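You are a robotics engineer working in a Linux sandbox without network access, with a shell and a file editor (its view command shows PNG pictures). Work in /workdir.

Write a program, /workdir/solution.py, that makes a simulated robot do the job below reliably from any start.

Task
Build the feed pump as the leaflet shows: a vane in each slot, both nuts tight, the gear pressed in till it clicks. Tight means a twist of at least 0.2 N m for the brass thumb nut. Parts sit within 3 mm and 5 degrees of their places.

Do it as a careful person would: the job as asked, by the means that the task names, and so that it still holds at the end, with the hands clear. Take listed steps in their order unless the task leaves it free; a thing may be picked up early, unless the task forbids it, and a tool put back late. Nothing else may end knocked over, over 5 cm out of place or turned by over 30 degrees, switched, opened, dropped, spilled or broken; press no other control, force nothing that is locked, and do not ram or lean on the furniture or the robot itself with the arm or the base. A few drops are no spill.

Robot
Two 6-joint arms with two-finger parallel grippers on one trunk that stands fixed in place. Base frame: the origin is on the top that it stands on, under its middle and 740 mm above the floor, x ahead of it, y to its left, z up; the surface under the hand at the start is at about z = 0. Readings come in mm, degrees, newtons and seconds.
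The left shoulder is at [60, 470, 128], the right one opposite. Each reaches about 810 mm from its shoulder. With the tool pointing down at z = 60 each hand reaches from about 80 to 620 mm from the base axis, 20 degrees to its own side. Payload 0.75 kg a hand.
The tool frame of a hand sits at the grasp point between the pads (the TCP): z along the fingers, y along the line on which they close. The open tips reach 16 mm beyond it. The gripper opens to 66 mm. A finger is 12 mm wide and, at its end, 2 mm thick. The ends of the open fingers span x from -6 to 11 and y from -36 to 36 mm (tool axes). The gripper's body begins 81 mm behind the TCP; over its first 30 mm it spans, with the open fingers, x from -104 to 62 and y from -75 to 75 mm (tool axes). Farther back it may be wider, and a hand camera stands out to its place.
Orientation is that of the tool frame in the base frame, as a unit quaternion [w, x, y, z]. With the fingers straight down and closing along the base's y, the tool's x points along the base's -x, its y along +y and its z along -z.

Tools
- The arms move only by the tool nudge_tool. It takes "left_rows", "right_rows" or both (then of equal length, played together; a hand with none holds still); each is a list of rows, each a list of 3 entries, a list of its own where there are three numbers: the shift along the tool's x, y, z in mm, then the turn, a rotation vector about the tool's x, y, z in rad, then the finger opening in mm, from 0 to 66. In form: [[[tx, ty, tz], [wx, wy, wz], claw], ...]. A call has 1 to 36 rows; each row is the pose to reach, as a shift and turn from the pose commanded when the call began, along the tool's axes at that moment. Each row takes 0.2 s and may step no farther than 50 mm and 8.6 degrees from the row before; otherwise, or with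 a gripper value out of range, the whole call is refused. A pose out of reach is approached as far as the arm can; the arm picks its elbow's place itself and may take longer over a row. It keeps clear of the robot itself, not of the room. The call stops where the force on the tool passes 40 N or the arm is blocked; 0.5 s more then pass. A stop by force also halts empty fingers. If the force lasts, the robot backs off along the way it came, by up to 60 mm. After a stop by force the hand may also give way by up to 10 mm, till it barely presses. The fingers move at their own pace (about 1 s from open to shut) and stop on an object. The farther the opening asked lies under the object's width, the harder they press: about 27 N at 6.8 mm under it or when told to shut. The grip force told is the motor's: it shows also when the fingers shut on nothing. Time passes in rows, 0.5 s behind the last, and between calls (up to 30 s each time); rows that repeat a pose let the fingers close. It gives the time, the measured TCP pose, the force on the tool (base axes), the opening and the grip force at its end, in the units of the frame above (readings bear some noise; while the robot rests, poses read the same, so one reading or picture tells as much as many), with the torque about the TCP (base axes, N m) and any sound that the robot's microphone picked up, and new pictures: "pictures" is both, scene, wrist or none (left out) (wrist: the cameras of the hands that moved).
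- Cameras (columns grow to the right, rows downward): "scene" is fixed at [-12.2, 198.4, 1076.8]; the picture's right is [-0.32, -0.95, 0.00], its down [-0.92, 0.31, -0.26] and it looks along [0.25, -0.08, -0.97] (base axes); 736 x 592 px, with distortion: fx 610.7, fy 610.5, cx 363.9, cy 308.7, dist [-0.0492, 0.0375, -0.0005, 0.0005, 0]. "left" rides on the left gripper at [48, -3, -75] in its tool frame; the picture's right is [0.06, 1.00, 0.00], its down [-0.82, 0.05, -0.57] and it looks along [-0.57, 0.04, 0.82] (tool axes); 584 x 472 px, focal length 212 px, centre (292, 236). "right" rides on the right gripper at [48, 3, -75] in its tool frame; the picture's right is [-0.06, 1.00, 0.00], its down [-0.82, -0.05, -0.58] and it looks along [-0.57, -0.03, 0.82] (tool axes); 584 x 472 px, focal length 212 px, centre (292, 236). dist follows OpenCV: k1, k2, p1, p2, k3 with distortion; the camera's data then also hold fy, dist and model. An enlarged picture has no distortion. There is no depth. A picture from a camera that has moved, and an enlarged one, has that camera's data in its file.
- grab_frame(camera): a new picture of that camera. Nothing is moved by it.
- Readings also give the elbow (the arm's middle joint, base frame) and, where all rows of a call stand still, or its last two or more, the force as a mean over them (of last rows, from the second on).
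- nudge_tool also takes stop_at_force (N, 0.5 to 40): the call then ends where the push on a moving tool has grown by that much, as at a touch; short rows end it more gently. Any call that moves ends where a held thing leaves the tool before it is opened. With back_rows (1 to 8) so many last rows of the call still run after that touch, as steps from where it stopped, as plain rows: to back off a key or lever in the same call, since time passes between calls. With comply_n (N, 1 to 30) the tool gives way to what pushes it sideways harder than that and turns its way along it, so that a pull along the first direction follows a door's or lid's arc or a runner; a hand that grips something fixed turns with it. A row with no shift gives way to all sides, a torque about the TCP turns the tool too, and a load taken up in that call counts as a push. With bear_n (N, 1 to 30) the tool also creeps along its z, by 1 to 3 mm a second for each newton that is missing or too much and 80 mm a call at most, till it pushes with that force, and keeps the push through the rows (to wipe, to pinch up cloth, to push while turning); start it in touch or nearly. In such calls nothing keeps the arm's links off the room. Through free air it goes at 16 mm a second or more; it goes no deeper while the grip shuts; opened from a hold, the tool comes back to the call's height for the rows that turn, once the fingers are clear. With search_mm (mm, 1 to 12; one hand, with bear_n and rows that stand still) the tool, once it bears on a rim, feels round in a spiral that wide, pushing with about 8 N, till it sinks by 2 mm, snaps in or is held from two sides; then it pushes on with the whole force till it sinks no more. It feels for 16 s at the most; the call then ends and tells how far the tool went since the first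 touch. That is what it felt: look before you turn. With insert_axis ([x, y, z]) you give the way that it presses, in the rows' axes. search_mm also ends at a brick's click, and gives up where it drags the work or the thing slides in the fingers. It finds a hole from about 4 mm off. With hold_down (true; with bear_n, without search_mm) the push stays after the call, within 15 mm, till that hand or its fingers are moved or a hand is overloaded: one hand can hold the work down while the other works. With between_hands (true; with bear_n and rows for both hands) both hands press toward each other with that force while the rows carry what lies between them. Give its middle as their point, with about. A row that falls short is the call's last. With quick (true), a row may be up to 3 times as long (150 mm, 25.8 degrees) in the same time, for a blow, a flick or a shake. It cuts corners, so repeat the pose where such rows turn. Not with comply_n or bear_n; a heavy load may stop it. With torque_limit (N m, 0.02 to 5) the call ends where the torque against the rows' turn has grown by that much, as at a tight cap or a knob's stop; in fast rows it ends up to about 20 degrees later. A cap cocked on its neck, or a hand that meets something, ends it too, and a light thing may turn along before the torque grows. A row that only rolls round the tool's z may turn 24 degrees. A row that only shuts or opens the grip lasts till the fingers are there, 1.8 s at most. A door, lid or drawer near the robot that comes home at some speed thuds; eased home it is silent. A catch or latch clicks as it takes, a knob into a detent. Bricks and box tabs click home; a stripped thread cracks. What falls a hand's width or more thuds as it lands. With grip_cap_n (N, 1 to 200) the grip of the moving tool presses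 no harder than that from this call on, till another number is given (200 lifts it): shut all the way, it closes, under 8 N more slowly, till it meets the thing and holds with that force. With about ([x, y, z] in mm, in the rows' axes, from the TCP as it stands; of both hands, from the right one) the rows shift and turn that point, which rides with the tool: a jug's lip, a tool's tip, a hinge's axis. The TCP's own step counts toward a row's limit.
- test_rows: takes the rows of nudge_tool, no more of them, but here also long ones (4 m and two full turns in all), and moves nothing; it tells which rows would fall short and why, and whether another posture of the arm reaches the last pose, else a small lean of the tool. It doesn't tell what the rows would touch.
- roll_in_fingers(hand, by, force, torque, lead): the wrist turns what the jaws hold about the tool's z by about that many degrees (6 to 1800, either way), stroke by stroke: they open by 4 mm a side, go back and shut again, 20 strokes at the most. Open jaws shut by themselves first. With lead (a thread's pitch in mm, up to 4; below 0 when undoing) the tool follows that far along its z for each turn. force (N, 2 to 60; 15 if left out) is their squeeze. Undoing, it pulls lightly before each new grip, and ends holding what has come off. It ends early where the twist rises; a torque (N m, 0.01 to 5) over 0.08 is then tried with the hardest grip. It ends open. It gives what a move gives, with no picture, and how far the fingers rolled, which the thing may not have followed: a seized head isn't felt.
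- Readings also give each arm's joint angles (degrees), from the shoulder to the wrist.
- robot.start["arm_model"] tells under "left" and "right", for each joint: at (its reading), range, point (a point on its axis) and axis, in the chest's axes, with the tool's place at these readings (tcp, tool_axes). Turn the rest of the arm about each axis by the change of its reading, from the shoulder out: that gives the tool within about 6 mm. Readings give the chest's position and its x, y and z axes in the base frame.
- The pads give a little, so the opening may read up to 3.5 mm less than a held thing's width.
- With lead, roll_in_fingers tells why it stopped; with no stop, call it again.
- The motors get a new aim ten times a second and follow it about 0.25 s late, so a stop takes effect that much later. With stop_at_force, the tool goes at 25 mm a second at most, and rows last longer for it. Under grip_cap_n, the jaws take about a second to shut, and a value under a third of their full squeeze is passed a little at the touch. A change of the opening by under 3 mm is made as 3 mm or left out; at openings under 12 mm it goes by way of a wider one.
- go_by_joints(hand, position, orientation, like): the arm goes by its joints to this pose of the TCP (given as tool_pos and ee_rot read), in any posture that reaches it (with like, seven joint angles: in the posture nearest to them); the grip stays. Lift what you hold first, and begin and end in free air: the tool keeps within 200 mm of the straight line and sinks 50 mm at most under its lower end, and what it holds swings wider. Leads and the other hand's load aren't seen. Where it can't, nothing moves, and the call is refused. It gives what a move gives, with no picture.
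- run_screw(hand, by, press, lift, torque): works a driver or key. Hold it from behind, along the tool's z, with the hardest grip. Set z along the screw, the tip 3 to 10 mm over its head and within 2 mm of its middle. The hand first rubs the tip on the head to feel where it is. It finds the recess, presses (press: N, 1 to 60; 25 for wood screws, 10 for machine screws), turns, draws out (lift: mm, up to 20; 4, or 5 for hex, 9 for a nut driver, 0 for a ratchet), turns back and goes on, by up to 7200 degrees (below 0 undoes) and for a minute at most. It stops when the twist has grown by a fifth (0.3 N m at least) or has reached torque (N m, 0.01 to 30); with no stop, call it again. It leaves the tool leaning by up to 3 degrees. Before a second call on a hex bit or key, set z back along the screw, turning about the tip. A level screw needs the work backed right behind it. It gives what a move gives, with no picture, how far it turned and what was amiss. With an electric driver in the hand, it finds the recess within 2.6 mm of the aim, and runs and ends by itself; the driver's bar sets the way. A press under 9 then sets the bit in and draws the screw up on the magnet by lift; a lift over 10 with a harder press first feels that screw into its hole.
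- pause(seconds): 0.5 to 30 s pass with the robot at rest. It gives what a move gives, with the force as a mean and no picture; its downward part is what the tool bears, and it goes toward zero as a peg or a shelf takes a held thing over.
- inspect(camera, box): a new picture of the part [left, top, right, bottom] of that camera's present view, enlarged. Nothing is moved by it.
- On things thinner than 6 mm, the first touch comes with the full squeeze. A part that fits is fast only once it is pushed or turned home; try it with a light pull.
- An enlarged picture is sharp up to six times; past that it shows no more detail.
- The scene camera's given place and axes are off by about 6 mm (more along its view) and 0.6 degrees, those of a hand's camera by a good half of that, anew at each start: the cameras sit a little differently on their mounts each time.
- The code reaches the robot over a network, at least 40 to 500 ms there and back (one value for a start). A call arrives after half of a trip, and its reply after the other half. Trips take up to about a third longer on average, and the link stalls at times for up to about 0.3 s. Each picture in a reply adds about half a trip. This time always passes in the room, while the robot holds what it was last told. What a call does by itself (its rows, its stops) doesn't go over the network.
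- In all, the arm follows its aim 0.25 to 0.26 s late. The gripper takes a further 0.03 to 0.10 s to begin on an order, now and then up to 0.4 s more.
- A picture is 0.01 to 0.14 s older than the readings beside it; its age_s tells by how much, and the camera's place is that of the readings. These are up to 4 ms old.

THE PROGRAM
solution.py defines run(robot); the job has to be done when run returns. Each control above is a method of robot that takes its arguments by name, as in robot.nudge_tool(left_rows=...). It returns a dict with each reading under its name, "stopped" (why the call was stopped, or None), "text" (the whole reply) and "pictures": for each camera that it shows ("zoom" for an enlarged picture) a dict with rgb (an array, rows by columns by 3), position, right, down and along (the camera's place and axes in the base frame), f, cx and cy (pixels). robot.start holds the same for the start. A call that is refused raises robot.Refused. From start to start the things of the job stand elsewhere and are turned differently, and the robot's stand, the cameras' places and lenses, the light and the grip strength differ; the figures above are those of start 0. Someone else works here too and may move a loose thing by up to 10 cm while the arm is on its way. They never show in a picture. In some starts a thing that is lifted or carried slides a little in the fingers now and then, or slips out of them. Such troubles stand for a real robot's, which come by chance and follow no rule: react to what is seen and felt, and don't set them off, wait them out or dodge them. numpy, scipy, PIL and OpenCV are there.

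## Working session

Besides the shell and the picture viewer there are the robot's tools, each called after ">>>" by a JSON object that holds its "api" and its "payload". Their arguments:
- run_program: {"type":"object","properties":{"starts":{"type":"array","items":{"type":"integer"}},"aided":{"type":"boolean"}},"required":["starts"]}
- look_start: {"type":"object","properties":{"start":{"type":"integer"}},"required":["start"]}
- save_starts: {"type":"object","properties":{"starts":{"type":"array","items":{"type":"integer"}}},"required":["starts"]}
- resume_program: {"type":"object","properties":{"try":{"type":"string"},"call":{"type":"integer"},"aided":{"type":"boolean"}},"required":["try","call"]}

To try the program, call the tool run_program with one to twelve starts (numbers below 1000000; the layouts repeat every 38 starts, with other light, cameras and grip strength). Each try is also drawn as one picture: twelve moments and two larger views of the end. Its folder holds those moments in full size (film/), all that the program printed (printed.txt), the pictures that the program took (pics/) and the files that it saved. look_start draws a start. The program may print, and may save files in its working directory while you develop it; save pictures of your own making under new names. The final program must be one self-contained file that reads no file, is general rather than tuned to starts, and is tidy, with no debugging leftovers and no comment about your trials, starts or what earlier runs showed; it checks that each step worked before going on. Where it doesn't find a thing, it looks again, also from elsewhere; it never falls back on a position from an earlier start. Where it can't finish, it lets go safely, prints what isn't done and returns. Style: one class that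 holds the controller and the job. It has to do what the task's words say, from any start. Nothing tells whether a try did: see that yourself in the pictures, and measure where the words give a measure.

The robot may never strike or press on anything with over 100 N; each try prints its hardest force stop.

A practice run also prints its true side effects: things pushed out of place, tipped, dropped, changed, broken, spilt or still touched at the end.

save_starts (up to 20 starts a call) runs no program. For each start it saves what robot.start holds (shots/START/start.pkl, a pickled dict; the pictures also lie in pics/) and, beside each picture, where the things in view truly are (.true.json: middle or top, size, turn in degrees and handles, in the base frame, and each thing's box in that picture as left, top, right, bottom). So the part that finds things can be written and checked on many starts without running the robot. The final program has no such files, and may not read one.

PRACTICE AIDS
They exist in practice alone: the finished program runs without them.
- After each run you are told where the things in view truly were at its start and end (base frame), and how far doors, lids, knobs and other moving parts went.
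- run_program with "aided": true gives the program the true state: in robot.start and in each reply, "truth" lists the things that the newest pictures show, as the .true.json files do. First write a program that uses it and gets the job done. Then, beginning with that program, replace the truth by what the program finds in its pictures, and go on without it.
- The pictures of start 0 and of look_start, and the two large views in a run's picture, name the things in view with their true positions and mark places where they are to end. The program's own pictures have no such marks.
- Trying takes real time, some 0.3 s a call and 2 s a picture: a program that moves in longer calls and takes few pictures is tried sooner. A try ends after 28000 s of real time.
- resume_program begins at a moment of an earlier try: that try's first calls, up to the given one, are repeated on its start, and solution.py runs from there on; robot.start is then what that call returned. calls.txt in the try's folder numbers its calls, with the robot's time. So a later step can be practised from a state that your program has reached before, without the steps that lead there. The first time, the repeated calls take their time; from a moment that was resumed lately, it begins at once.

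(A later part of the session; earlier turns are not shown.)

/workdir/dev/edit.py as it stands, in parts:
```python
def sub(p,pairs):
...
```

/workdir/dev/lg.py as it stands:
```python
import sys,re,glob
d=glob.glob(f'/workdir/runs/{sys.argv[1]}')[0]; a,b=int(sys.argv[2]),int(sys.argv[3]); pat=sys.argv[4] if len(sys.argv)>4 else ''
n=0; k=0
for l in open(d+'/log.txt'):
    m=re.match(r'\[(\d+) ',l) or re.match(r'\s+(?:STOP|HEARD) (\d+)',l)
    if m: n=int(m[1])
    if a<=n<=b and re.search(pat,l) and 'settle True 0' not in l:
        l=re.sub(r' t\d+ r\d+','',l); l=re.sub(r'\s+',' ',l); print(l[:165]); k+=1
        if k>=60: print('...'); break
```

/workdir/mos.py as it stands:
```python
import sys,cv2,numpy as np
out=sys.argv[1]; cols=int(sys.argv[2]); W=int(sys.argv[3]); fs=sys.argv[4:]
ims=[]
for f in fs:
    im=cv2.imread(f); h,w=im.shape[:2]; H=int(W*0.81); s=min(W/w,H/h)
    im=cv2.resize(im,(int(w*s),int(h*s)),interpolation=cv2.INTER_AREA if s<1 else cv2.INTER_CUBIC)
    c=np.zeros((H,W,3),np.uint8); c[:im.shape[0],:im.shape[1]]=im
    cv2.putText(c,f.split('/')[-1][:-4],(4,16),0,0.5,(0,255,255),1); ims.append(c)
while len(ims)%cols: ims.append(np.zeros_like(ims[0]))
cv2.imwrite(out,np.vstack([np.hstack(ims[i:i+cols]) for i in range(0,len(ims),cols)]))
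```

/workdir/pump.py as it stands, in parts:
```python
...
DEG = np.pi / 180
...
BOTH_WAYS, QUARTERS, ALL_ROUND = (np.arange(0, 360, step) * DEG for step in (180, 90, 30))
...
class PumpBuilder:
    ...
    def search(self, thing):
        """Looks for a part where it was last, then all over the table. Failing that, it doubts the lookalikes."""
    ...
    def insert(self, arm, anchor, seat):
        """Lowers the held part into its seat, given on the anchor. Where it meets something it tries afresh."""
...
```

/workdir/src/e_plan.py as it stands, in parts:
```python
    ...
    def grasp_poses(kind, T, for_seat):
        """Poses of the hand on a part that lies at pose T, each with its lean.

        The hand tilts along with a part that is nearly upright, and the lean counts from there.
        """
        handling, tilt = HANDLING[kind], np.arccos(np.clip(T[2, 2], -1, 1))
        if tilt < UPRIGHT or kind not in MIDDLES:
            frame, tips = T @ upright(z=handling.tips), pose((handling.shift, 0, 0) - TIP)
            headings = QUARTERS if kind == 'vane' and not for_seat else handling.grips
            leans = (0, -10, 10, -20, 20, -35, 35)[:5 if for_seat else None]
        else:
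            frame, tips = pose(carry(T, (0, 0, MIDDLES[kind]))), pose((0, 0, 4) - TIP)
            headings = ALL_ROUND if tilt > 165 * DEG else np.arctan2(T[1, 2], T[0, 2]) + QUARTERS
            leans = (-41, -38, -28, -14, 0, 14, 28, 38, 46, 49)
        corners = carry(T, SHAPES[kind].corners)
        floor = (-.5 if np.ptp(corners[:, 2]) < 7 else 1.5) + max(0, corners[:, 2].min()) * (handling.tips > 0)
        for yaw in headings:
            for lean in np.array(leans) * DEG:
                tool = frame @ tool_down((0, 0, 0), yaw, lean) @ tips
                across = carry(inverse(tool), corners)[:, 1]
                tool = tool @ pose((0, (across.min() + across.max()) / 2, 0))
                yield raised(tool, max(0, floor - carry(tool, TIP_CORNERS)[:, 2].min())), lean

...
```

```bash
cd /workdir; for s in 207 208 209 211 214 218; do echo == $s; grep -n -E "TROUBLE" runs/048_start$s/log.txt | grep -v "no toss" | while IFS=: read n rest; do sed -n "$((n-7)),${n}p" runs/048_start$s/log.txt | grep -E "sight|closed|TROUBLE|settle|lower" | tail -5 | cut -c1-190; echo; done; done | head -230
```

```text
== 207
[107 t170 r117] settle True 1 [-1.44  0.28 -0.9 ] -> [-0.82 -0.44 -0.91  0.15  0.33 -0.2 ]
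[113 t180 r121]    lower True 6 45.8 -> [-0.7  0.3 -0.5] [0.9, -0.4, 0.8] 
[113 t180 r121] settle True 0 [-0.68  0.26 -0.53] -> [-0.68  0.26 -0.53  0.13  0.05  0.1 ]
[114 t182 r122] closed 41.1
[117 t187 r126] TROUBLE RuntimeError('the rotor slipped out')

[444 t805 r522] settle True 3 [-1.33 -0.52 -0.04] -> [-0.25  0.7  -0.12 -0.16  0.11 -0.17]
[450 t815 r526]    lower True 6 30.8 -> [ 0.2  0.1 -0.2] [-1.8, 0.1, -0.8] 
[450 t815 r526] settle True 0 [ 0.16  0.06 -0.16] -> [ 0.16  0.06 -0.16 -0.1  -0.2  -0.14]
[451 t816 r527] closed 18.3
[452 t818 r527] TROUBLE RuntimeError('the fingers did not get hold of the gear')

[541 t977 r651] settle True 2 [-1.25  0.32  1.36] -> [-0.97  0.22  1.13  0.11  0.16 -0.1 ]
[545 t984 r655]    lower True 4 31.7 -> [-0.8  0.2  0.6] [2.8, 0.0, -0.2] 
[546 t986 r656] settle True 1 [-0.83  0.17  0.64] -> [-0.42  0.04  0.5  -0.12 -0.23 -0.03]
[547 t987 r657] closed 13.0
[548 t989 r658] TROUBLE RuntimeError('the fingers did not get hold of the gear')

[639 t1149 r793] settle True 0 [-0.22  0.31 -0.02] -> [-0.22  0.31 -0.02  0.15  0.4  -0.22]
[643 t1156 r797]    lower True 4 32.9 -> [-1.7  0.9 -0.5] [-0.1, 0.2, -0.7] 
[647 t1162 r799] settle False 4 [-1.73  0.85 -0.45] -> [-1.32  0.05  0.08  0.18  0.01 -0.03]
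[648 t1163 r800] closed 13.2
[649 t1164 r800] TROUBLE RuntimeError('the fingers did not get hold of the gear')

[763 t1362 r971] settle True 1 [-0.9  -1.42  0.59] -> [-0.56 -0.56 -0.5  -0.1   0.07  0.1 ]
[767 t1369 r974]    lower True 4 36.7 -> [-0.6 -0.2 -0.5] [1.2, -0.2, -0.2] 
[767 t1369 r974] settle True 0 [-0.6  -0.22 -0.49] -> [-0.6  -0.22 -0.49 -0.03  0.3  -0.  ]
[768 t1370 r975] closed 24.0
[769 t1372 r976] TROUBLE RuntimeError('the fingers did not get hold of the rotor')

[792 t1408 r1010] settle True 0 [-0.03  0.16 -1.41] -> [-0.03  0.16 -1.41 -0.38  0.36  0.02]
[796 t1416 r1013]    lower True 4 38.7 -> [ 0.5 -0.2 -0.8] [0.0, -1.4, -0.7] 
[796 t1416 r1013] settle True 0 [ 0.47 -0.15 -0.76] -> [ 0.47 -0.15 -0.76  0.08 -0.04  0.14]
[797 t1417 r1014] closed 22.2
[798 t1419 r1015] TROUBLE RuntimeError('the fingers did not get hold of the rotor')

== 208
[287 t568 r337] settle True 0 [ 0.77  0.45 -0.18] -> [ 0.77  0.45 -0.18  0.18 -0.01 -0.22]
[291 t576 r340]    lower True 4 36.4 -> [2.1 1.3 0.9] [-0.3, 0.8, 0.1] 
[295 t582 r342] settle False 4 [2.09 1.35 0.9 ] -> [-0.49  1.06 -0.28 -0.32  0.03 -0.13]
[296 t583 r343] closed 29.4
[297 t585 r344] TROUBLE RuntimeError('the fingers did not get hold of the rotor')

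[317 t620 r368] settle True 2 [-1.42  0.6  -0.17] -> [ 0.3   0.01 -0.32 -0.12 -0.03  0.31]
[321 t628 r371]    lower True 4 36.5 -> [-0.2  0.1 -0.6] [-0.9, 1.0, 0.2] 
[321 t628 r371] settle True 0 [-0.19  0.11 -0.61] -> [-0.19  0.11 -0.61 -0.    0.21  0.13]
[322 t629 r371] closed 23.4
[323 t631 r372] TROUBLE RuntimeError('the fingers did not get hold of the rotor')

[551 t1089 r668] settle True 2 [-2.21 -0.13  0.05] -> [0.07 0.04 0.55 0.17 0.12 0.22]
[555 t1097 r673]    lower True 4 35.7 -> [0.1 0.8 1.2] [1.1, -1.5, -0.1] 
[559 t1103 r676] settle False 4 [0.09 0.85 1.24] -> [-0.77  0.78 -0.31 -0.17  0.    0.09]
[560 t1105 r677] closed 22.6
[561 t1106 r677] TROUBLE RuntimeError('the fingers did not get hold of the rotor')

[691 t1376 r865] settle True 3 [-0.39  2.   -1.14] -> [-0.2  -0.59  0.17 -0.1   0.17  0.09]
[696 t1385 r869]    lower True 5 31.6 -> [-0.   0.2 -0.4] [0.8, -0.1, -1.2] 
[696 t1385 r869] settle True 0 [-0.01  0.22 -0.35] -> [-0.01  0.22 -0.35  0.01  0.16 -0.03]
[697 t1387 r870] closed 15.7
[698 t1389 r871] TROUBLE RuntimeError('the fingers did not get hold of the gear')

[716 t1423 r898] settle True 0 [ 0.9  -0.37 -0.44] -> [ 0.9  -0.37 -0.44  0.18  0.26 -0.12]
[720 t1432 r901]    lower True 4 33.3 -> [-0.7  0.1 -0.7] [-0.3, 0.4, 0.5] 
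[720 t1432 r901] settle True 0 [-0.7   0.07 -0.72] -> [-0.7   0.07 -0.72  0.15  0.25  0.26]
[721 t1433 r902] closed 13.1
[722 t1434 r903] TROUBLE RuntimeError('the fingers did not get hold of the gear')

[1129 t2226 r1460] settle True 2 [-1.41 -0.79  0.96] -> [ 0.31 -0.77 -0.13 -0.11 -0.2   0.17]
[1132 t2231 r1462]    lower True 3 33.0 -> [-0.2  0.   1.5] [-1.0, -0.1, -0.1] 
[1135 t2236 r1464] settle True 3 [-0.2   0.04  1.54] -> [-0.49 -0.4  -0.49  0.01  0.03  0.11]
[1136 t2238 r1465] closed 13.1
[1137 t2239 r1466] TROUBLE RuntimeError('the fingers did not get hold of the gear')

== 209
[409 t747 r493] sight r rotor~0 True #184 score 0.60 seen 0.95 inn [ 0.24 -0.02  1.11  0.12  0.15  0.41] at [ 102.1  -13.1    0.  -110.6]
[411 t750 r495] sight r rotor~0 True #185 score 0.63 seen 0.97 inn [ 0.35 -0.28  0.49  0.01  0.13 -0.15] at [ 102.3  -13.3    0.  -110.6]
[413 t753 r496] settle True 2 [-2.27 -0.17  1.19] -> [-0.09  0.64  0.05  0.21  0.01 -0.48]
[418 t763 r501]    lower False 5 37.3 -> [  2.6  -6.6 -10.6] [-0.5, 0.9, 10.6] 
[419 t763 r501] TROUBLE RuntimeError('the fingers did not get hold of the rotor')

[418 t763 r501]    lower False 5 37.3 -> [  2.6  -6.6 -10.6] [-0.5, 0.9, 10.6] 
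[419 t763 r501] TROUBLE RuntimeError('the fingers did not get hold of the rotor')
[426 t783 r510] sight l gear False #186 score 0.15 seen 1.00 inn None at [150.4   5.1   0.    0.4]
[427 t783 r511] sight l gear False #187 score 0.16 seen 1.00 inn None at [150.4   5.1   0.    0.4]
[427 t783 r511] TROUBLE RuntimeError('the gear is not where it was')

[548 t1023 r692] settle True 3 [ 0.89  1.62 -0.56] -> [ 0.32 -0.36  0.44 -0.09 -0.25 -0.12]
[552 t1030 r697]    lower True 4 44.8 -> [ 0.3 -0.2 -0.2] [0.2, 0.0, -0.5] 
[552 t1030 r697] settle True 0 [ 0.34 -0.24 -0.21] -> [ 0.34 -0.24 -0.21 -0.08 -0.1  -0.12]
[553 t1032 r698] closed 41.3
[556 t1037 r703] TROUBLE RuntimeError('the rotor slipped out')

[563 t1048 r712] settle True 1 [-0.51  0.97 -0.83] -> [-0.19  0.13  0.14 -0.23  0.1   0.12]
[566 t1053 r715]    lower True 3 30.6 -> [ 0.1 -0.1 -2.2] [0.2, 0.6, -0.2] 
[567 t1055 r716] settle True 1 [ 0.12 -0.06 -2.19] -> [-0.17 -0.62  0.85  0.22  0.19 -0.3 ]
[568 t1056 r716] closed 33.6
[571 t1062 r722] TROUBLE RuntimeError('the gear slipped out')

[789 t1451 r1027] settle True 0 [ 0.64 -0.03 -1.45] -> [ 0.64 -0.03 -1.45  0.33 -0.02  0.09]
[795 t1461 r1033]    lower True 6 37.7 -> [ 0.2  0.8 -0.2] [1.8, -0.1, 0.1] 
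[796 t1463 r1033] settle True 1 [ 0.2   0.83 -0.2 ] -> [ 0.01 -0.44 -0.19 -0.21 -0.12 -0.06]
[797 t1464 r1034] closed 25.9
[798 t1465 r1035] TROUBLE RuntimeError('the fingers did not get hold of the rotor')

[899 t1645 r1160] settle True 2 [ 0.84  2.26 -1.8 ] -> [ 0.62  0.44 -0.78  0.16  0.01 -0.22]
[902 t1650 r1162]    lower True 3 20.2 -> [ 0.1  1.3 -1.5] [-0.2, 0.5, -0.2] 
[903 t1651 r1163] settle True 1 [ 0.13  1.27 -1.47] -> [-0.09  0.44  0.93 -0.35 -0.01 -0.09]
[904 t1652 r1163] closed 24.5
[907 t1661 r1169] TROUBLE RuntimeError('the nut slipped out')

[1069 t1948 r1385] settle True 0 [-0.92  0.15  0.48] -> [-0.92  0.15  0.48 -0.14  0.31  0.16]
[1073 t1954 r1387]    lower True 4 21.0 -> [-1.2  0.  -1.7] [0.6, 0.2, -0.2] 
[1075 t1957 r1389] settle True 2 [-1.21  0.   -1.69] -> [-0.26  0.51  0.61  0.07 -0.44  0.08]
[1076 t1958 r1389] closed 24.8
[1079 t1965 r1393] TROUBLE RuntimeError('the nut slipped out')

[1191 t2150 r1525] settle True 0 [ 0.99  0.11 -0.33] -> [ 0.99  0.11 -0.33  0.06 -0.03 -0.37]
[1193 t2154 r1527]    lower True 2 19.3 -> [ 0.7 -0.   0.4] [-2.8, 0.7, 0.4] 
[1193 t2154 r1527] settle True 0 [ 0.69 -0.03  0.38] -> [ 0.69 -0.03  0.38 -0.03 -0.12 -0.08]
[1194 t2155 r1528] closed 24.5
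[1196 t2157 r1529] TROUBLE RuntimeError('the nut slipped out')

== 211
[303 t494 r372] sight l nut~2 True #172 score 0.75 seen 1.00 inn [ 1.88 -1.54  3.81  0.9   0.77  0.01] at [-44.2 294.2   0.   -3.8]
[305 t496 r373] sight l nut~2 True #173 score 0.77 seen 1.00 inn [ 0.57 -0.2   0.61  0.74 -0.8  -0.01] at [-43.8 294.3   0.   -3.4]
[317 t503 r376] settle False 12 [ 0.59  0.76 -6.39] -> [ 0.25  1.79 -5.47  0.6   0.06  0.41]
[318 t504 r377] TROUBLE RuntimeError('the fingers did not get hold of the nut')

[370 t597 r449] sight l nut~2 True #201 score 0.70 seen 1.00 inn [ 1.9   0.24  0.32  0.2  -0.24 -0.  ] at [-43.3 294.3   0.    0.9]
[372 t600 r451] sight l nut~2 True #202 score 0.75 seen 1.00 inn [ 0.13 -0.14  1.16 -0.61 -2.81  0.02] at [-43.3 294.4   0.   -0. ]
[373 t602 r452] settle True 1 [-0.06  1.52 -0.63] -> [-0.65  0.6  -0.12  0.38 -0.12 -0.22]
[375 t604 r453]    lower False 2 21.6 -> [ -0.1   0.3 -16.4] [0.5, 0.8, 0.8] 
[376 t605 r453] TROUBLE RuntimeError('the fingers did not get hold of the nut')

[402 t648 r486] settle True 3 [-1.86  0.38  0.54] -> [-0.02 -0.64  0.19 -0.3  -0.03  0.08]
[405 t654 r488]    lower True 3 48.3 -> [-5.3  1.9 -0. ] [1.3, -3.4, -1.1] 
[409 t660 r490] settle True 4 [-5.3   1.88 -0.03] -> [-0.37  0.26  0.05 -0.23 -0.    0.15]
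[410 t661 r491] closed 33.7
[412 t663 r493] TROUBLE RuntimeError('the gear slipped out')

[450 t736 r542] sight l nut~2 True #241 score 0.73 seen 1.00 inn [1.19 0.55 1.44 0.61 0.71 0.  ] at [-42.8 294.2   0.   -2.1]
[452 t738 r543] sight l nut~2 True #242 score 0.74 seen 1.00 inn [ 0.83 -0.17  2.22  0.99  0.85  0.01] at [-42.4 294.1   0.   -4.6]
[464 t747 r547] settle False 12 [ 0.09  2.9  -6.25] -> [-0.85  3.87 -5.64  1.43  0.36 -1.46]
[465 t748 r548] TROUBLE RuntimeError('the fingers did not get hold of the nut')

[472 t760 r555] settle True 0 [-0.53  0.37 -0.91] -> [-0.53  0.37 -0.91  0.22 -0.   -0.89]
[479 t771 r558]    lower True 7 49.0 -> [ 0.1  0.2 -0.5] [-0.4, 1.9, 0.3] 
[479 t771 r558] settle True 0 [ 0.12  0.17 -0.53] -> [ 0.12  0.17 -0.53  0.24  0.05  0.17]
[480 t772 r559] closed 33.7
[483 t777 r562] TROUBLE RuntimeError('the gear slipped out')

[579 t949 r721] settle True 0 [ 0.07  0.85 -1.39] -> [ 0.07  0.85 -1.39  0.12  0.22  0.07]
[583 t955 r724]    lower True 4 32.1 -> [ 0.4  0.5 -1.3] [0.3, -0.4, -0.5] 
[585 t958 r725] settle True 2 [ 0.39  0.55 -1.29] -> [ 0.51 -0.53  0.82 -0.01 -0.16 -0.1 ]
[586 t960 r726] closed 17.8
[587 t961 r727] TROUBLE RuntimeError('the fingers did not get hold of the gear')

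[618 t1005 r780] sight l nut~2 True #324 score 0.71 seen 1.00 inn [ 3.53 -1.74  0.33  0.53 -0.06 -0.  ] at [-42.3 294.   -0.   -3.1]
[620 t1007 r781] sight l nut~2 True #325 score 0.79 seen 1.00 inn [-0.21 -0.14 -0.33  0.39 -0.2  -0.  ] at [-42.4 293.9  -0.   -3.4]
[632 t1014 r787] settle False 12 [ -0.55   1.48 -15.01] -> [ -1.08   2.5  -14.19   0.72   0.46  -0.48]
[633 t1015 r787] TROUBLE RuntimeError('the fingers did not get hold of the nut')

[777 t1278 r1008] sight l nut~1 True #392 score 0.65 seen 1.00 inn [ 0.06 -0.13 -1.42 -0.07 -0.39 -0.29] at [-51.2  32.7  -0.  156.5]
[783 t1291 r1013] settle True 6 [  15.88  -92.2  -248.1 ] -> [ 0.5  -0.79  0.87 -0.14  0.05  0.14]
[785 t1294 r1014]    lower True 2 26.2 -> [ 5.4 -6.3  0.6] [-0.2, 1.6, 1.9] 
[789 t1298 r1016] settle False 4 [ 5.44 -6.28  0.58] -> [ 2.6  -4.97  5.18 -0.78  0.85  0.42]
[790 t1299 r1016] TROUBLE RuntimeError('the fingers did not get hold of the nut')

[805 t1320 r1035] sight l nut~1 True #399 score 0.71 seen 1.00 inn [ 2.31 -0.95 -1.89 -0.32 -0.93  1.13] at [-50.8  33.3  -0.2 156. ]
[808 t1324 r1037] settle True 3 [ 3.24 -0.65 -1.19] -> [ 0.7  -0.3   0.49 -0.11 -0.39  0.03]
[812 t1331 r1041]    lower True 4 26.9 -> [ 3.4 -7.2  7.1] [-1.7, 0.1, 1.6] 
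[816 t1338 r1044] settle False 4 [ 3.36 -7.22  7.11] -> [ 6.43 -9.92  0.19 -1.56  0.36 -0.74]
[817 t1339 r1045] TROUBLE RuntimeError('the fingers did not get hold of the nut')

== 214
[326 t548 r374] settle True 1 [-0.87 -1.1  -0.44] -> [-0.03 -0.71 -0.15 -0.23 -0.15  0.23]
[331 t556 r377]    lower True 5 31.9 -> [ 0.3 -0.9 -1.8] [0.1, -0.2, 0.6] 
[332 t558 r378] settle True 1 [ 0.27 -0.9  -1.84] -> [ 0.63 -0.22  0.87  0.49 -0.11  0.05]
[333 t559 r378] closed 16.8
[334 t562 r379] TROUBLE RuntimeError('the fingers did not get hold of the gear')

[391 t649 r450] settle True 0 [-0.2  -0.24 -0.06] -> [-0.2  -0.24 -0.06 -0.22 -0.03  0.24]
[395 t656 r453]    lower True 4 31.8 -> [-0.4 -1.5 -1.2] [-0.1, 1.3, -0.7] 
[396 t657 r453] settle True 1 [-0.39 -1.49 -1.15] -> [-0.18 -0.65 -0.87  0.21  0.07  0.04]
[397 t659 r454] closed 16.2
[398 t660 r455] TROUBLE RuntimeError('the fingers did not get hold of the gear')

[436 t732 r493] settle True 1 [-1.65 -1.79  1.37] -> [ 0.39 -0.48  0.64 -0.27 -0.29 -0.18]
[438 t735 r494]    lower True 2 19.7 -> [0.5 1.5 0.2] [0.3, -1.3, 0.4] 
[439 t737 r494] settle True 1 [0.5  1.48 0.19] -> [ 0.33  0.46  0.2  -0.07 -0.03  0.1 ]
[440 t738 r495] closed 0.0
[441 t739 r495] TROUBLE RuntimeError('the fingers did not get hold of the nut')

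[503 t847 r573] settle True 2 [-1.8 -0.  -0.8] -> [ 0.15 -0.3   0.87  0.11  0.05 -0.03]
[507 t853 r575]    lower True 4 36.1 -> [-1.   0.9  0.3] [0.6, 0.2, 0.6] 
[508 t854 r576] settle True 1 [-0.96  0.92  0.3 ] -> [-0.19  0.67 -0.11  0.07 -0.21 -0.05]
[509 t856 r576] closed 23.3
[510 t858 r577] TROUBLE RuntimeError('the fingers did not get hold of the rotor')

[578 t982 r672] settle True 0 [-0.53 -0.05 -0.79] -> [-0.53 -0.05 -0.79 -0.06  0.16  0.33]
[582 t989 r676]    lower True 4 37.7 -> [-1.7 -0.8 -0.4] [1.5, 0.5, -0.7] 
[586 t995 r679] settle False 4 [-1.67 -0.76 -0.44] -> [-0.18 -1.01 -0.07 -0.39 -0.22  0.06]
[587 t996 r680] closed 22.5
[588 t998 r681] TROUBLE RuntimeError('the fingers did not get hold of the rotor')

== 218
[361 t644 r452] settle True 0 [0.07 0.6  0.72] -> [ 0.07  0.6   0.72 -0.17  0.47  0.09]
[365 t651 r455]    lower True 4 36.8 -> [0.1 0.3 0.2] [0.4, 0.3, -0.1] 
[365 t651 r455] settle True 0 [0.12 0.35 0.21] -> [0.12 0.35 0.21 0.2  0.22 0.2 ]
[366 t653 r456] closed 23.8
[367 t654 r456] TROUBLE RuntimeError('the fingers did not get hold of the rotor')

[441 t785 r547] settle True 0 [-0.39  0.43 -1.  ] -> [-0.39  0.43 -1.    0.42  0.45  0.08]
[445 t792 r550]    lower True 4 38.3 -> [-0.3  1.5  0.2] [0.8, -1.7, -0.1] 
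[446 t794 r550] settle True 1 [-0.32  1.55  0.2 ] -> [-0.34 -0.11  0.06 -0.17 -0.23  0.27]
[447 t795 r551] closed 30.1
[448 t796 r551] TROUBLE RuntimeError('the fingers did not get hold of the rotor')

[489 t871 r601] sight l nut~2 True #239 score 0.68 seen 1.00 inn [ 0.42 -0.66  2.54 -0.45  0.02  0.  ] at [397.  591.7   0.   -7.7]
[491 t874 r603] sight l nut~2 False #240 score 0.05 seen 1.00 inn None at [397.  591.7   0.   -7.7]
[492 t874 r604] sight l nut~2 False #241 score 0.06 seen 1.00 inn None at [397.  591.7   0.   -7.7]
[492 t874 r604] TROUBLE RuntimeError('the nut is not where it was')

[533 t948 r671] sight r gear~2 False #262 score 0.28 seen 1.00 inn None at [154.3 -89.6   0.   12.5]
[534 t948 r672] sight r gear~2 False #263 score 0.09 seen 1.00 inn None at [154.3 -89.6   0.   12.5]
[534 t948 r672] TROUBLE RuntimeError('the gear is not where it was')

[562 t984 r720] sight r gear~2 False #287 score 0.44 seen 1.00 inn None at [154.  -89.9   0.   11. ]
[563 t984 r721] sight r gear~2 False #288 score 0.25 seen 1.00 inn None at [154.  -89.9   0.   11. ]
```

```bash
cd /workdir; cat > dev/a_picks.py <<'EOF'
import re,sys,glob
from collections import defaultdict
R=defaultdict(list)
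for f in sorted(glob.glob(f'runs/{sys.argv[1]}_start*/log.txt')):
    form=None; closed=None
    L=open(f).read().split('\n'); s=f.split('start')[1].split('/')[0]
    for i,l in enumerate(L):
        m=re.search(r'sight . (\S+) (True|False)',l)
        if m and not m[1].startswith(('block','plate','liner','cover')): form=m[1]
        m=re.search(r'closed (\S+)',l)
        if m:
            nxt=L[i+1]
            R[form].append(f"{m[1]}{'!' if 'did not get' in nxt else ''}")
        if 'not where' in l: R[form].append(f'LOST({s}{l.split()[0]})')
        if 'did not get' in l and 'closed' not in L[i-1]: R[form].append(f'BLOCK({s}{l.split()[0]})')
for k in sorted(R): print(k,' '.join(R[k]))
EOF
python dev/a_picks.py 048; echo; python dev/a_picks.py 047
```

```text
gear 33.9 33.9 33.9 LOST(209[427) 34.0 33.8 33.9
gear~0 18.3! 13.0! 13.2! 33.8 15.7! 13.1! 33.8 13.1! 17.8! 16.8! 16.2! 33.9 15.4!
gear~1 33.7 41.1 33.8 33.6 41.2
gear~2 34.1 33.8 34.1 33.8 33.9 33.7 33.7 33.7 33.8 33.6 LOST(218[534) LOST(218[563) 33.6 33.9
nut 24.4 24.4 24.5 24.5 24.5 24.5 24.5 24.6 24.5 24.5 24.6 24.5 24.8 24.5 24.5 24.5 24.8 24.5 24.5 24.8 24.5 24.5 24.5 24.4 24.8 24.4 24.4 0.0! 24.6 24.4 24.8 24.6 24.6 24.6 24.4 24.5 24.5 24.5 24.8 24.5 24.5 24.1 24.5 24.5
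nut~0 14.7!
nut~1 14.7 14.7 14.7 14.4 BLOCK(211[790) BLOCK(211[817) 24.6 24.5 24.5 14.7 14.7 24.5 24.5
nut~2 24.6 24.4 24.3 24.5 24.5 24.6 24.3 25.0 24.5 24.3 24.3 24.8 24.3 24.6 24.8 24.6 24.6 24.5 24.8 24.8 24.8 24.8 24.8 24.5 24.5 24.8 24.8 24.8 24.8 24.8 24.5 24.5 24.8 24.8 24.5 24.4 BLOCK(211[318) BLOCK(211[376) 24.4 BLOCK(211[465) BLOCK(211[633) 24.4 24.8 24.4 24.4 24.8 24.4 24.4 24.4 24.4 24.6 24.6 24.4 24.4 24.4 24.4 24.5 24.5 LOST(218[492) 24.5 24.5 24.8 24.1 24.1 24.1 24.5 24.5 24.8
rotor 41.1 41.3 41.3 41.1 41.2 41.2 40.9
rotor~0 41.4 41.4 41.4 41.4 24.0! 22.2! 29.4! 23.4! 22.6! BLOCK(209[419) 41.3 41.6 25.9! 23.3! 22.5! 41.3 23.8! 30.1! 30.1!
rotor~1 41.4 41.4 41.4 40.9 39.2 41.6
rotor~2 41.1 41.4 41.4 41.4 41.6 41.3 41.3 41.4 41.4 41.3

gear 33.9 33.9 34.1 33.9 34.1 33.9 34.0 34.0 33.9 LOST(214[101) 33.9 34.0 33.7 33.9
gear~0 33.7 33.7 33.7 33.7 33.7 34.0 33.6 33.6 34.0 33.7 33.7 33.8
gear~1 33.7 33.7 33.6 33.6
gear~2 LOST(207[671) LOST(207[729) LOST(207[748) LOST(208[305) LOST(208[318) 33.7 34.0 34.0 34.2 LOST(215[118) 33.8 LOST(215[428) 33.9 33.9 33.8 33.8 LOST(217[315) 33.7 33.7 33.9 33.9 LOST(217[801) LOST(218[307) LOST(218[325) LOST(218[394)
nut 24.6 24.9 24.4 BLOCK(207[427) 24.6 24.4 24.5 24.5 25.0 24.5 24.5 24.5 24.6 24.6 24.5 24.5 LOST(211[163) 24.4 24.4 24.4 24.4 LOST(213[109) 24.6 24.6 24.6 24.6 24.3 24.6 24.8 LOST(215[110) 24.5 24.3 24.8 24.5 24.6 24.5 24.5 24.5 24.6 24.8 24.5 LOST(218[71) 24.5 24.8 24.8 LOST(218[301) 24.5 24.5 24.1 24.5 24.5
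nut~0 24.9 24.6 LOST(207[560) LOST(207[821) 24.4 24.5 24.8
nut~1 BLOCK(207[416) 24.4 24.4 24.5 24.6 BLOCK(211[421) BLOCK(211[666) 24.6 24.5
nut~2 24.2 24.4 24.6 24.4 24.4 24.3 24.3 24.6 24.6 24.8 24.8 24.5 24.4 24.4 24.4 24.6 24.6 24.3 24.3 24.6 24.8 24.6 24.4 24.4 24.3 24.3 24.6 24.6 24.2 24.8 24.6 24.6 24.8 24.4 24.8 24.8 24.5 24.5 24.1 24.1 24.8 24.5 24.1 24.1 24.8 24.5
rotor 41.1 LOST(208[105) 41.1 41.0 40.9 41.2 41.1 41.1 41.3
rotor~0 41.6 41.3
rotor~1 41.3 41.3 41.3
rotor~2 LOST(208[298) LOST(208[381) 13.3! LOST(211[410) LOST(211[634) LOST(215[495) LOST(215[515) LOST(217[322) LOST(217[347) LOST(217[446)
```

```bash
cd /workdir; cat > /tmp/e1.py <<'EOF'
import sys; sys.path.insert(0,'dev')
from edit import sub
sub('src/e_plan.py',[
("""            headings = ALL_ROUND if tilt > 165 * DEG else np.arctan2(T[1, 2], T[0, 2]) + QUARTERS
""","""            sides = QUARTERS if abs(T[2, 2]) < .2 else BOTH_WAYS
            headings = ALL_ROUND if tilt > 165 * DEG else np.arctan2(T[1, 2], T[0, 2]) + sides
"""),
])
EOF
python /tmp/e1.py; bash dev/build.sh; python dev/lg.py 048_start218 515 600 | cut -c1-220; ls runs/048_start218/f26[0-3]* runs/048_start218/f28[5-8]*
```

```text
[516] finds r #245 ['rotor 0.70 a0.92', 'rotor~1 0.48 a0.63', 'rotor 0.43 a1.00'] 
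[517] ident rotor -> None #246 ['rotor~0 0.71/0.67', 'rotor 0.55/0.46', 'rotor~2 0.41/0.30'] seen 0.65 [100. 61. 4.] 
[518] ident rotor -> None #247 ['nut~1 0.26/0.24', 'rotor~2 0.19/0.08', 'gear~2 0.18/0.13'] seen 1.00 [308. -48. 15.] 
[519] ident rotor -> gear~2 #248 ['gear~2 0.62/0.60', 'gear 0.29/0.23', 'nut 0.25/0.16'] seen 1.00 [155. -91. 47.] 
[519] enter gear True new [-0.03 0.24 5.19 -0.32 -0.04 -0. ] 
[519] finds r #249 ['nut~1 0.57 a0.49', 'nut~0 0.54 a0.70', 'nut~0 0.44 a0.61'] 
[520] ident nut -> None #250 ['nut~1 0.28/0.19', 'rotor~2 0.19/0.08', 'nut~0 0.24/0.18'] seen 1.00 [275. -50. 18.] 
[521] ident nut -> None #251 ['rotor 0.56/0.46', 'rotor~2 0.42/0.30', 'nut~0 0.31/0.30'] seen 0.80 [117. 39. -17.] 
[522] ident nut -> None #252 ['nut~1 0.27/0.20', 'rotor~2 0.22/0.10', 'nut~0 0.24/0.17'] seen 1.00 [275. -50. 17.] 
[522] LOOKED gear~2 
[524] finds r #253 ['rotor~0 0.69 a0.99', 'rotor~0 0.66 a0.79', 'rotor~1 0.45 a0.44', 'rotor~2 0.42 a1.00'] 
[525] ident rotor -> rotor~0 #254 ['rotor~0 0.66/0.60', 'rotor 0.45/0.39', 'nut~1 0.40/0.39'] seen 1.00 [100. 61. 4.] 
[525] enter rotor True new [ 0.06 -0.07 -1.08 0.75 0.56 0. ] 
[526] ident rotor -> None #255 ['nut~1 0.27/0.19', 'rotor~2 0.20/0.08', 'nut~2 0.18/0.14'] seen 1.00 [293. -42. 10.] 
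[527] ident rotor -> None #256 ['gear~0 0.56/0.12', 'rotor~1 0.37/0.06', 'nut~1 0.37/0.06'] seen 1.00 [23. 38. 2.] 
[528] ident rotor -> gear~2 #257 ['gear~2 0.67/0.62', 'gear 0.25/0.21', 'gear~1 0.24/0.11'] seen 1.00 [154. -90. 48.] 
[528] enter gear True new [ 0.31 0.18 5.92 -0.25 0.42 0. ] 
[528] finds r #258 ['nut~1 0.44 a0.52', 'nut~0 0.45 a0.65', 'nut~1 0.43 a0.51'] 
[529] ident nut -> None #259 ['rotor~2 0.21/0.08', 'gear~1 0.23/0.15', 'gear~0 0.22/0.03'] seen 1.00 [288. -54. 42.] 
[530] ident nut -> None #260 ['rotor~0 0.52/0.05', 'gear~0 0.52/0.03', 'gear~2 0.20/0.15'] seen 1.00 [313. -64. 6.] 
[531] ident nut -> None #261 ['nut~1 0.29/0.19', 'rotor~2 0.21/0.08', 'gear~1 0.25/0.17'] seen 1.00 [292. -43. 12.] 
[531] LOOKED gear~2 
[531] CHECKPOINT 17 
[531] STEP toss 
[533] sight r gear~2 False #262 score 0.28 seen 1.00 inn None at [154.3 -89.6 0. 12.5] 
[534] sight r gear~2 False #263 score 0.09 seen 1.00 inn None at [154.3 -89.6 0. 12.5] 
[534] TROUBLE RuntimeError('the gear is not where it was') 
[534] CHECKPOINT 18 
[539] sight r rotor~0 True #264 score 0.67 seen 1.00 inn [-0.48 1.77 -3.09 1.35 0.66 -1.18] at [112.5 43.7 -0. -55.3] 
[539] finds r #265 ['gear~2 0.79 a1.00', 'gear~0 0.55 a0.62', 'gear~0 0.48 a0.59', 'gear~1 0.46 a0.55', 'gear~2 0.42 a0.37'] 
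[540] ident gear -> gear~2 #266 ['gear~2 0.71/0.69', 'gear 0.24/0.16', 'nut 0.23/0.09'] seen 1.00 [153. -90. 47.] 
[540] enter gear True new [-1.16 -0.05 4.76 0.06 -1.58 0. ] 
[541] ident gear -> None #267 ['gear~0 0.50/0.05', 'nut~0 0.25/0.19', 'nut~1 0.25/0.23'] seen 1.00 [259. -63. -11.] 
[542] ident gear -> None #268 ['gear~0 0.51/0.02', 'rotor~2 0.22/0.11', 'nut~1 0.23/0.09'] seen 1.00 [262. -76. 2.] 
[543] ident gear -> None #269 ['gear~1 0.36/0.06', 'rotor~1 0.36/0.07', 'gear~2 0.18/0.14'] seen 1.00 [38. 67. 19.] 
[544] ident gear -> None #270 ['rotor~1 0.37/0.11', 'nut~1 0.35/0.10', 'gear~0 0.28/0.05'] seen 1.00 [-3. 23. 23.] 
[544] LOOKED gear~2 
[546] sight r rotor~0 True #271 score 0.72 seen 1.00 inn [-1.42 2.9 -3.04 1.35 1.13 0.45] at [111.7 43.9 -0.1 -55.1] 
[546] finds r #272 ['gear~2 0.72 a1.00', 'gear~0 0.56 a0.48', 'nut~1 0.62 a0.51', 'gear~1 0.47 a0.68', 'gear~1 0.43 a0.74'] 
[547] ident gear -> gear~2 #273 ['gear~2 0.65/0.63', 'gear 0.26/0.17', 'nut 0.24/0.14'] seen 1.00 [155. -90. 47.] 
[547] enter gear True new [ 0.8 -0.39 5.07 0.53 1.1 -0.01] 
[548] ident gear -> None #274 ['gear~0 0.49/0.03', 'nut~1 0.20/0.05', 'rotor~2 0.14/0.07'] seen 1.00 [312. -62. 5.] 
[549] ident nut -> None #275 ['gear~1 0.25/0.10', 'rotor~2 0.19/0.08', 'nut~0 0.23/0.15'] seen 1.00 [315. -49. 23.] 
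[550] ident gear -> None #276 ['rotor~2 0.19/0.07', 'nut~2 0.18/0.12', 'nut~0 0.22/0.19'] seen 1.00 [290. -53. 40.] 
[551] ident gear -> None #277 ['nut~1 0.25/0.16', 'rotor~2 0.18/0.06', 'nut 0.20/0.16'] seen 1.00 [ 274. -161. 17.] 
[551] LOOKED gear~2 
[553] sight r rotor~0 True #278 score 0.68 seen 1.00 inn [ 0.39 1.66 -1.34 1.42 0.34 -1.45] at [112.3 43.6 -0.1 -55.3] 
[553] finds r #279 ['gear~2 0.87 a0.98', 'gear~0 0.62 a0.59', 'gear~0 0.55 a0.60', 'gear~0 0.52 a0.64', 'gear~0 0.46 a0.43', 'gear~0 0.44 a0.42', 'nut~0 0.45 a0.52']
[554] ident gear -> gear~2 #280 ['gear~2 0.71/0.70', 'gear 0.24/0.17', 'nut 0.24/0.15'] seen 1.00 [154. -90. 47.] 
[554] enter gear True new [-0.71 -0.56 5.25 0.77 -0.97 0.01] 
[555] ident gear -> None #281 ['rotor~2 0.20/0.07', 'nut~2 0.17/0.12', 'nut~0 0.20/0.08'] seen 1.00 [ 288. -136. 38.] 
[556] ident gear -> None #282 ['nut~0 0.24/0.12', 'rotor~2 0.19/0.04', 'nut~2 0.16/0.09'] seen 1.00 [274. -90. 12.] 
[557] ident gear -> None #283 ['rotor~2 0.22/0.10', 'gear~1 0.26/0.17', 'nut~2 0.18/0.15'] seen 1.00 [287. -55. 43.] 
[558] ident gear -> None #284 ['gear~0 0.35/0.05', 'rotor~0 0.23/0.07', 'gear~1 0.19/0.08'] seen 1.00 [60. -6. 3.] 
[559] ident gear -> None #285 ['nut~1 0.39/0.06', 'gear~0 0.31/0.04', 'gear~1 0.28/0.16'] seen 1.00 [29. 21. 3.] 
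[560] ident nut -> None #286 ['rotor~0 0.52/0.07', 'nut~1 0.32/0.18', 'gear~0 0.29/0.05'] seen 1.00 [312. -65. 6.] 
[560] LOOKED gear~2 
[560] STEP toss 
[562] sight r gear~2 False #287 score 0.44 seen 1.00 inn None at [154. -89.9 0. 11. ] 
[563] sight r gear~2 False #288 score 0.25 seen 1.00 inn None at [154. -89.9 0. 11. ] 
...
runs/048_start218/f260_id.jpg
runs/048_start218/f261_id.jpg
runs/048_start218/f262_gear.jpg
runs/048_start218/f263_gear.jpg
runs/048_start218/f285_id.jpg
runs/048_start218/f286_id.jpg
runs/048_start218/f287_gear.jpg
runs/048_start218/f288_gear.jpg
```

```bash
cd /workdir/runs/048_start218; python ../../mos.py /tmp/m.png 3 480 f257_id.jpg f262_gear.jpg f263_gear.jpg f280_id.jpg f287_gear.jpg f288_gear.jpg && echo ok
```

```text
ok
```

View /tmp/m.png

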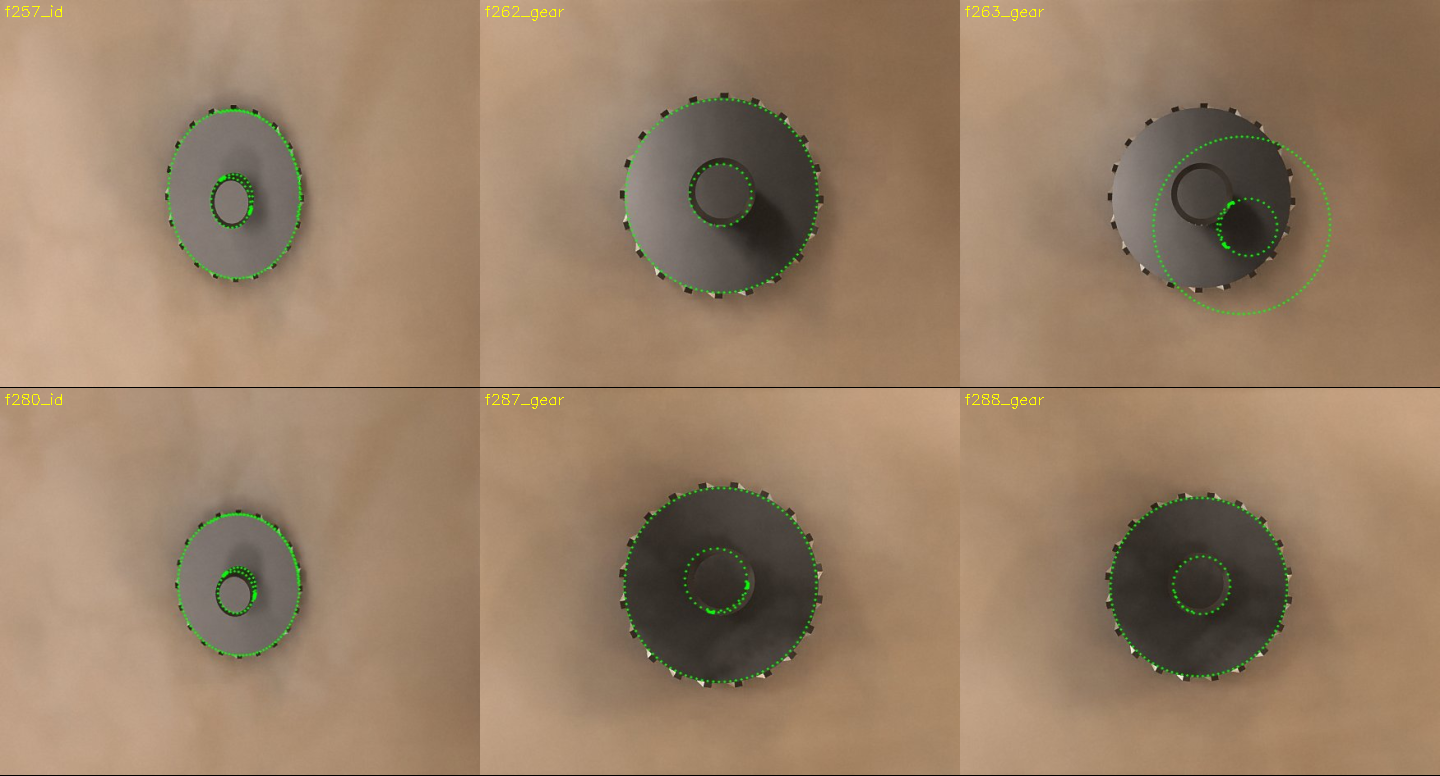

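```bash
cd /workdir; cat > /tmp/a.py <<'EOF'
import re,sys,glob,numpy as np
from collections import defaultdict
R=defaultdict(lambda: defaultdict(list))
for f in sorted(glob.glob(f'runs/048_start*/log.txt')):
    L=open(f).read().split('\n'); form=None; k=0
    for i,l in enumerate(L):
        m=re.search(r'ident \S+ -> (\S+)',l)
        if m: form=m[1]; sc=float(re.search(r' (\d\.\d\d)/',l)[1])
        m=re.search(r'enter \S+ True new \[(.*?)\]',l)
        if m: R[form]['far'].append((float(m[1].split()[2]),sc))
        if 'STEP toss' in l: k=0
        m=re.search(r'sight . (\S+) (True|False) \S+ score (\S+) seen \S+ inn (\[(.*?)\])?',l)
        if m and k<2:
            k+=1; R[m[1]][f'near{k}'].append((float(m[5].split()[2]) if m[5] else np.nan,float(m[3].split('/')[-1])))
        if 'closed' in l: k=9
for k in sorted(R):
    print(k,*[f"{w}: n{len(v)} z {np.nanmedian(np.array(v)[:,0]):.1f}±{np.nanstd(np.array(v)[:,0]):.1f} sc {np.median(np.array(v)[:,1]):.2f} min {np.min(np.array(v)[:,1]):.2f} |" for w,v in sorted(R[k].items())])
EOF
python /tmp/a.py 2>/dev/null; cat dev/o_flip.py; cat dev/v_flip.py
```

```text
block far: n6 z -0.8±3.9 sc 0.70 min 0.66 | near1: n1 z 0.9±0.0 sc 0.66 min 0.66 |
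cover far: n6 z 0.2±3.3 sc 0.76 min 0.62 | near1: n3 z -2.0±3.2 sc 0.73 min 0.64 | near2: n1 z 2.1±0.0 sc 0.76 min 0.76 |
gear far: n7 z 3.4±0.9 sc 0.62 min 0.58 | near1: n7 z 0.7±0.5 sc 0.79 min 0.15 | near2: n7 z 0.0±1.4 sc 0.85 min 0.16 |
gear~0 far: n37 z 1.1±2.6 sc 0.71 min 0.55 | near1: n13 z 1.6±1.2 sc 0.71 min 0.66 | near2: n13 z 0.5±0.9 sc 0.72 min 0.69 |
gear~1 far: n15 z 0.2±1.2 sc 0.68 min 0.58 | near1: n5 z 0.7±1.2 sc 0.76 min 0.66 | near2: n5 z 0.3±0.3 sc 0.77 min 0.65 |
gear~2 far: n32 z 5.6±2.0 sc 0.60 min 0.52 | near1: n14 z 1.4±1.0 sc 0.59 min 0.28 | near2: n14 z 0.5±0.8 sc 0.59 min 0.09 |
liner far: n6 z -1.8±1.3 sc 0.70 min 0.61 | near1: n2 z 2.0±2.1 sc 0.67 min 0.65 | near2: n5 z -0.7±0.6 sc 0.69 min 0.68 |
nut far: n104 z 3.1±2.6 sc 0.78 min 0.60 | near1: n44 z 0.3±1.2 sc 0.79 min 0.64 | near2: n44 z 0.1±1.4 sc 0.80 min 0.27 |
nut~0 far: n3 z 3.8±0.2 sc 0.75 min 0.74 | near1: n1 z 2.8±0.0 sc 0.76 min 0.76 | near2: n1 z 1.9±0.0 sc 0.79 min 0.79 |
nut~1 far: n35 z 1.2±5.2 sc 0.67 min 0.51 | near1: n13 z 2.3±2.3 sc 0.69 min 0.48 | near2: n13 z -0.2±1.5 sc 0.71 min 0.46 |
nut~2 far: n197 z 3.2±3.0 sc 0.70 min 0.51 | near1: n68 z 1.0±1.3 sc 0.70 min 0.64 | near2: n68 z 0.6±2.0 sc 0.73 min 0.05 |
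plate far: n6 z 1.6±2.2 sc 0.76 min 0.67 |
rotor far: n9 z 0.4±7.0 sc 0.78 min 0.65 | near1: n7 z 0.9±3.3 sc 0.75 min 0.63 | near2: n7 z 0.2±0.7 sc 0.81 min 0.65 |
rotor~0 far: n45 z 0.3±1.5 sc 0.62 min 0.53 | near1: n19 z -0.3±1.5 sc 0.61 min 0.54 | near2: n19 z -0.4±1.0 sc 0.63 min 0.55 |
rotor~1 far: n18 z -1.5±3.2 sc 0.57 min 0.51 | near1: n6 z -0.2±0.6 sc 0.60 min 0.48 | near2: n6 z -0.5±0.4 sc 0.62 min 0.53 |
rotor~2 far: n26 z -0.2±1.9 sc 0.64 min 0.54 | near1: n10 z -0.2±1.4 sc 0.66 min 0.52 | near2: n10 z -0.2±0.5 sc 0.62 min 0.52 |
vane far: n24 z -0.0±5.7 sc 0.84 min 0.51 |
import sys; a=sys.argv[1:]; sys.argv=sys.argv[:1]
sys.path.insert(0,'/workdir/dev')
from t_flip import *
R=pickle.load(open('/tmp/flipfits.pkl','rb')); kind=a[0]
S=[]
for name in (kind+'~0',kind+'~1',kind+'~2')[:2 if kind=='rotor' else 3]:
    g=[(p,f[name][3]) for p,l,f in R if l.rstrip('?')==name and f[name][0]>.46 and f[name][2]>.95]
    for p,T in g[::max(1,len(g)//12)]:
        d,v=load(p); S.append((name,v,T,d['spread']))
print(len(S))
make={'gear':lambda p:turned_shape([(p[0],0,p[1]),(p[2],p[1],p[3])],[(p[3],p[4])]+[(42,p[5])]*HUB),
 'rotor':lambda p:turned_shape([(p[0],0,p[1]),(p[2],p[1],p[3])],[(p[3],p[4])]),
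 'nut':lambda p:turned_shape([(p[0],0,p[1]),(p[2],p[3],p[4])],[(0,p[5]),(p[4],p[5])])}[kind]
p=np.array({'gear':[4.8,28.4,17.2,39.8,11.8,7],'rotor':[7,20,21,39,5.8],'nut':[8.1,4.2,12.5,5,15,4.95]}[kind]); HUB=1
def ev(p):
    f=make(p); out={}
    for name,v,T,sp in S: out.setdefault(name,[]).append(fit_shape(v,f,T,sp,(2,1.2,.7)).score)
    return np.mean([np.mean(x) for x in out.values()]),{k:(round(np.mean(x),2),round(min(x),2)) for k,x in out.items()}
best=ev(p); print(p,best)
for step in (.5,.25):
    for i in range(len(p)):
        for sg in(1,-1):
            moved=False
            while True:
                q=p.copy(); q[i]+=sg*step; e=ev(q)
                if e[0]>best[0]+.002: p,best,moved=q,e,True
                else: break
            if moved: break
    print(p,best)
if kind=='gear': HUB=0; print('no hub',ev(p))
import sys; a=sys.argv[1:]; sys.argv=sys.argv[:1]
sys.path.insert(0,'/workdir/dev')
from t_flip import *
R=pickle.load(open('/tmp/flipfits.pkl','rb')); forms={fname(k,f):f for k,f in PumpBuilder.forms_of(('rotor','nut','gear'),True)}
cells=[]
for name in a:
    g=sorted([(f[name][0],p,f[name][3]) for p,l,f in R if l==name and f[name][0]>.4],key=lambda x:x[0])
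    for s,p,T in (g[0],g[len(g)//4],g[-1]):
        d,v=load(p); P=carry(T,visible_edges(forms[name],T,v.camera[:3,3])[:,:3]); px=project(v,P)[0]; c=(px.min(0)+px.max(0))/2; h=np.ptp(px,axis=0).max()*.62; k=450/(2*h)
        M=np.array([[k,0,225-k*c[0]],[0,k,225-k*c[1]]]); im=cv2.warpAffine(v.rgb,M,(450,450),flags=cv2.INTER_CUBIC)
        im=(255*(im/255.)**.6).astype(np.uint8)
        for q in px@M[:,:2].T+M[:,2]: cv2.circle(im,(int(q[0]*16),int(q[1]*16)),18,(0,255,0),-1,cv2.LINE_AA,4)
        cv2.putText(im,f'{name} {s:.2f}',(5,20),0,.7,(255,255,0),2); cells.append(im)
while len(cells)%3: cells.append(0*cells[0])
cv2.imwrite('/tmp/m.png',np.vstack([np.hstack(cells[i:i+3]) for i in range(0,len(cells),3)])[...,::-1])
```

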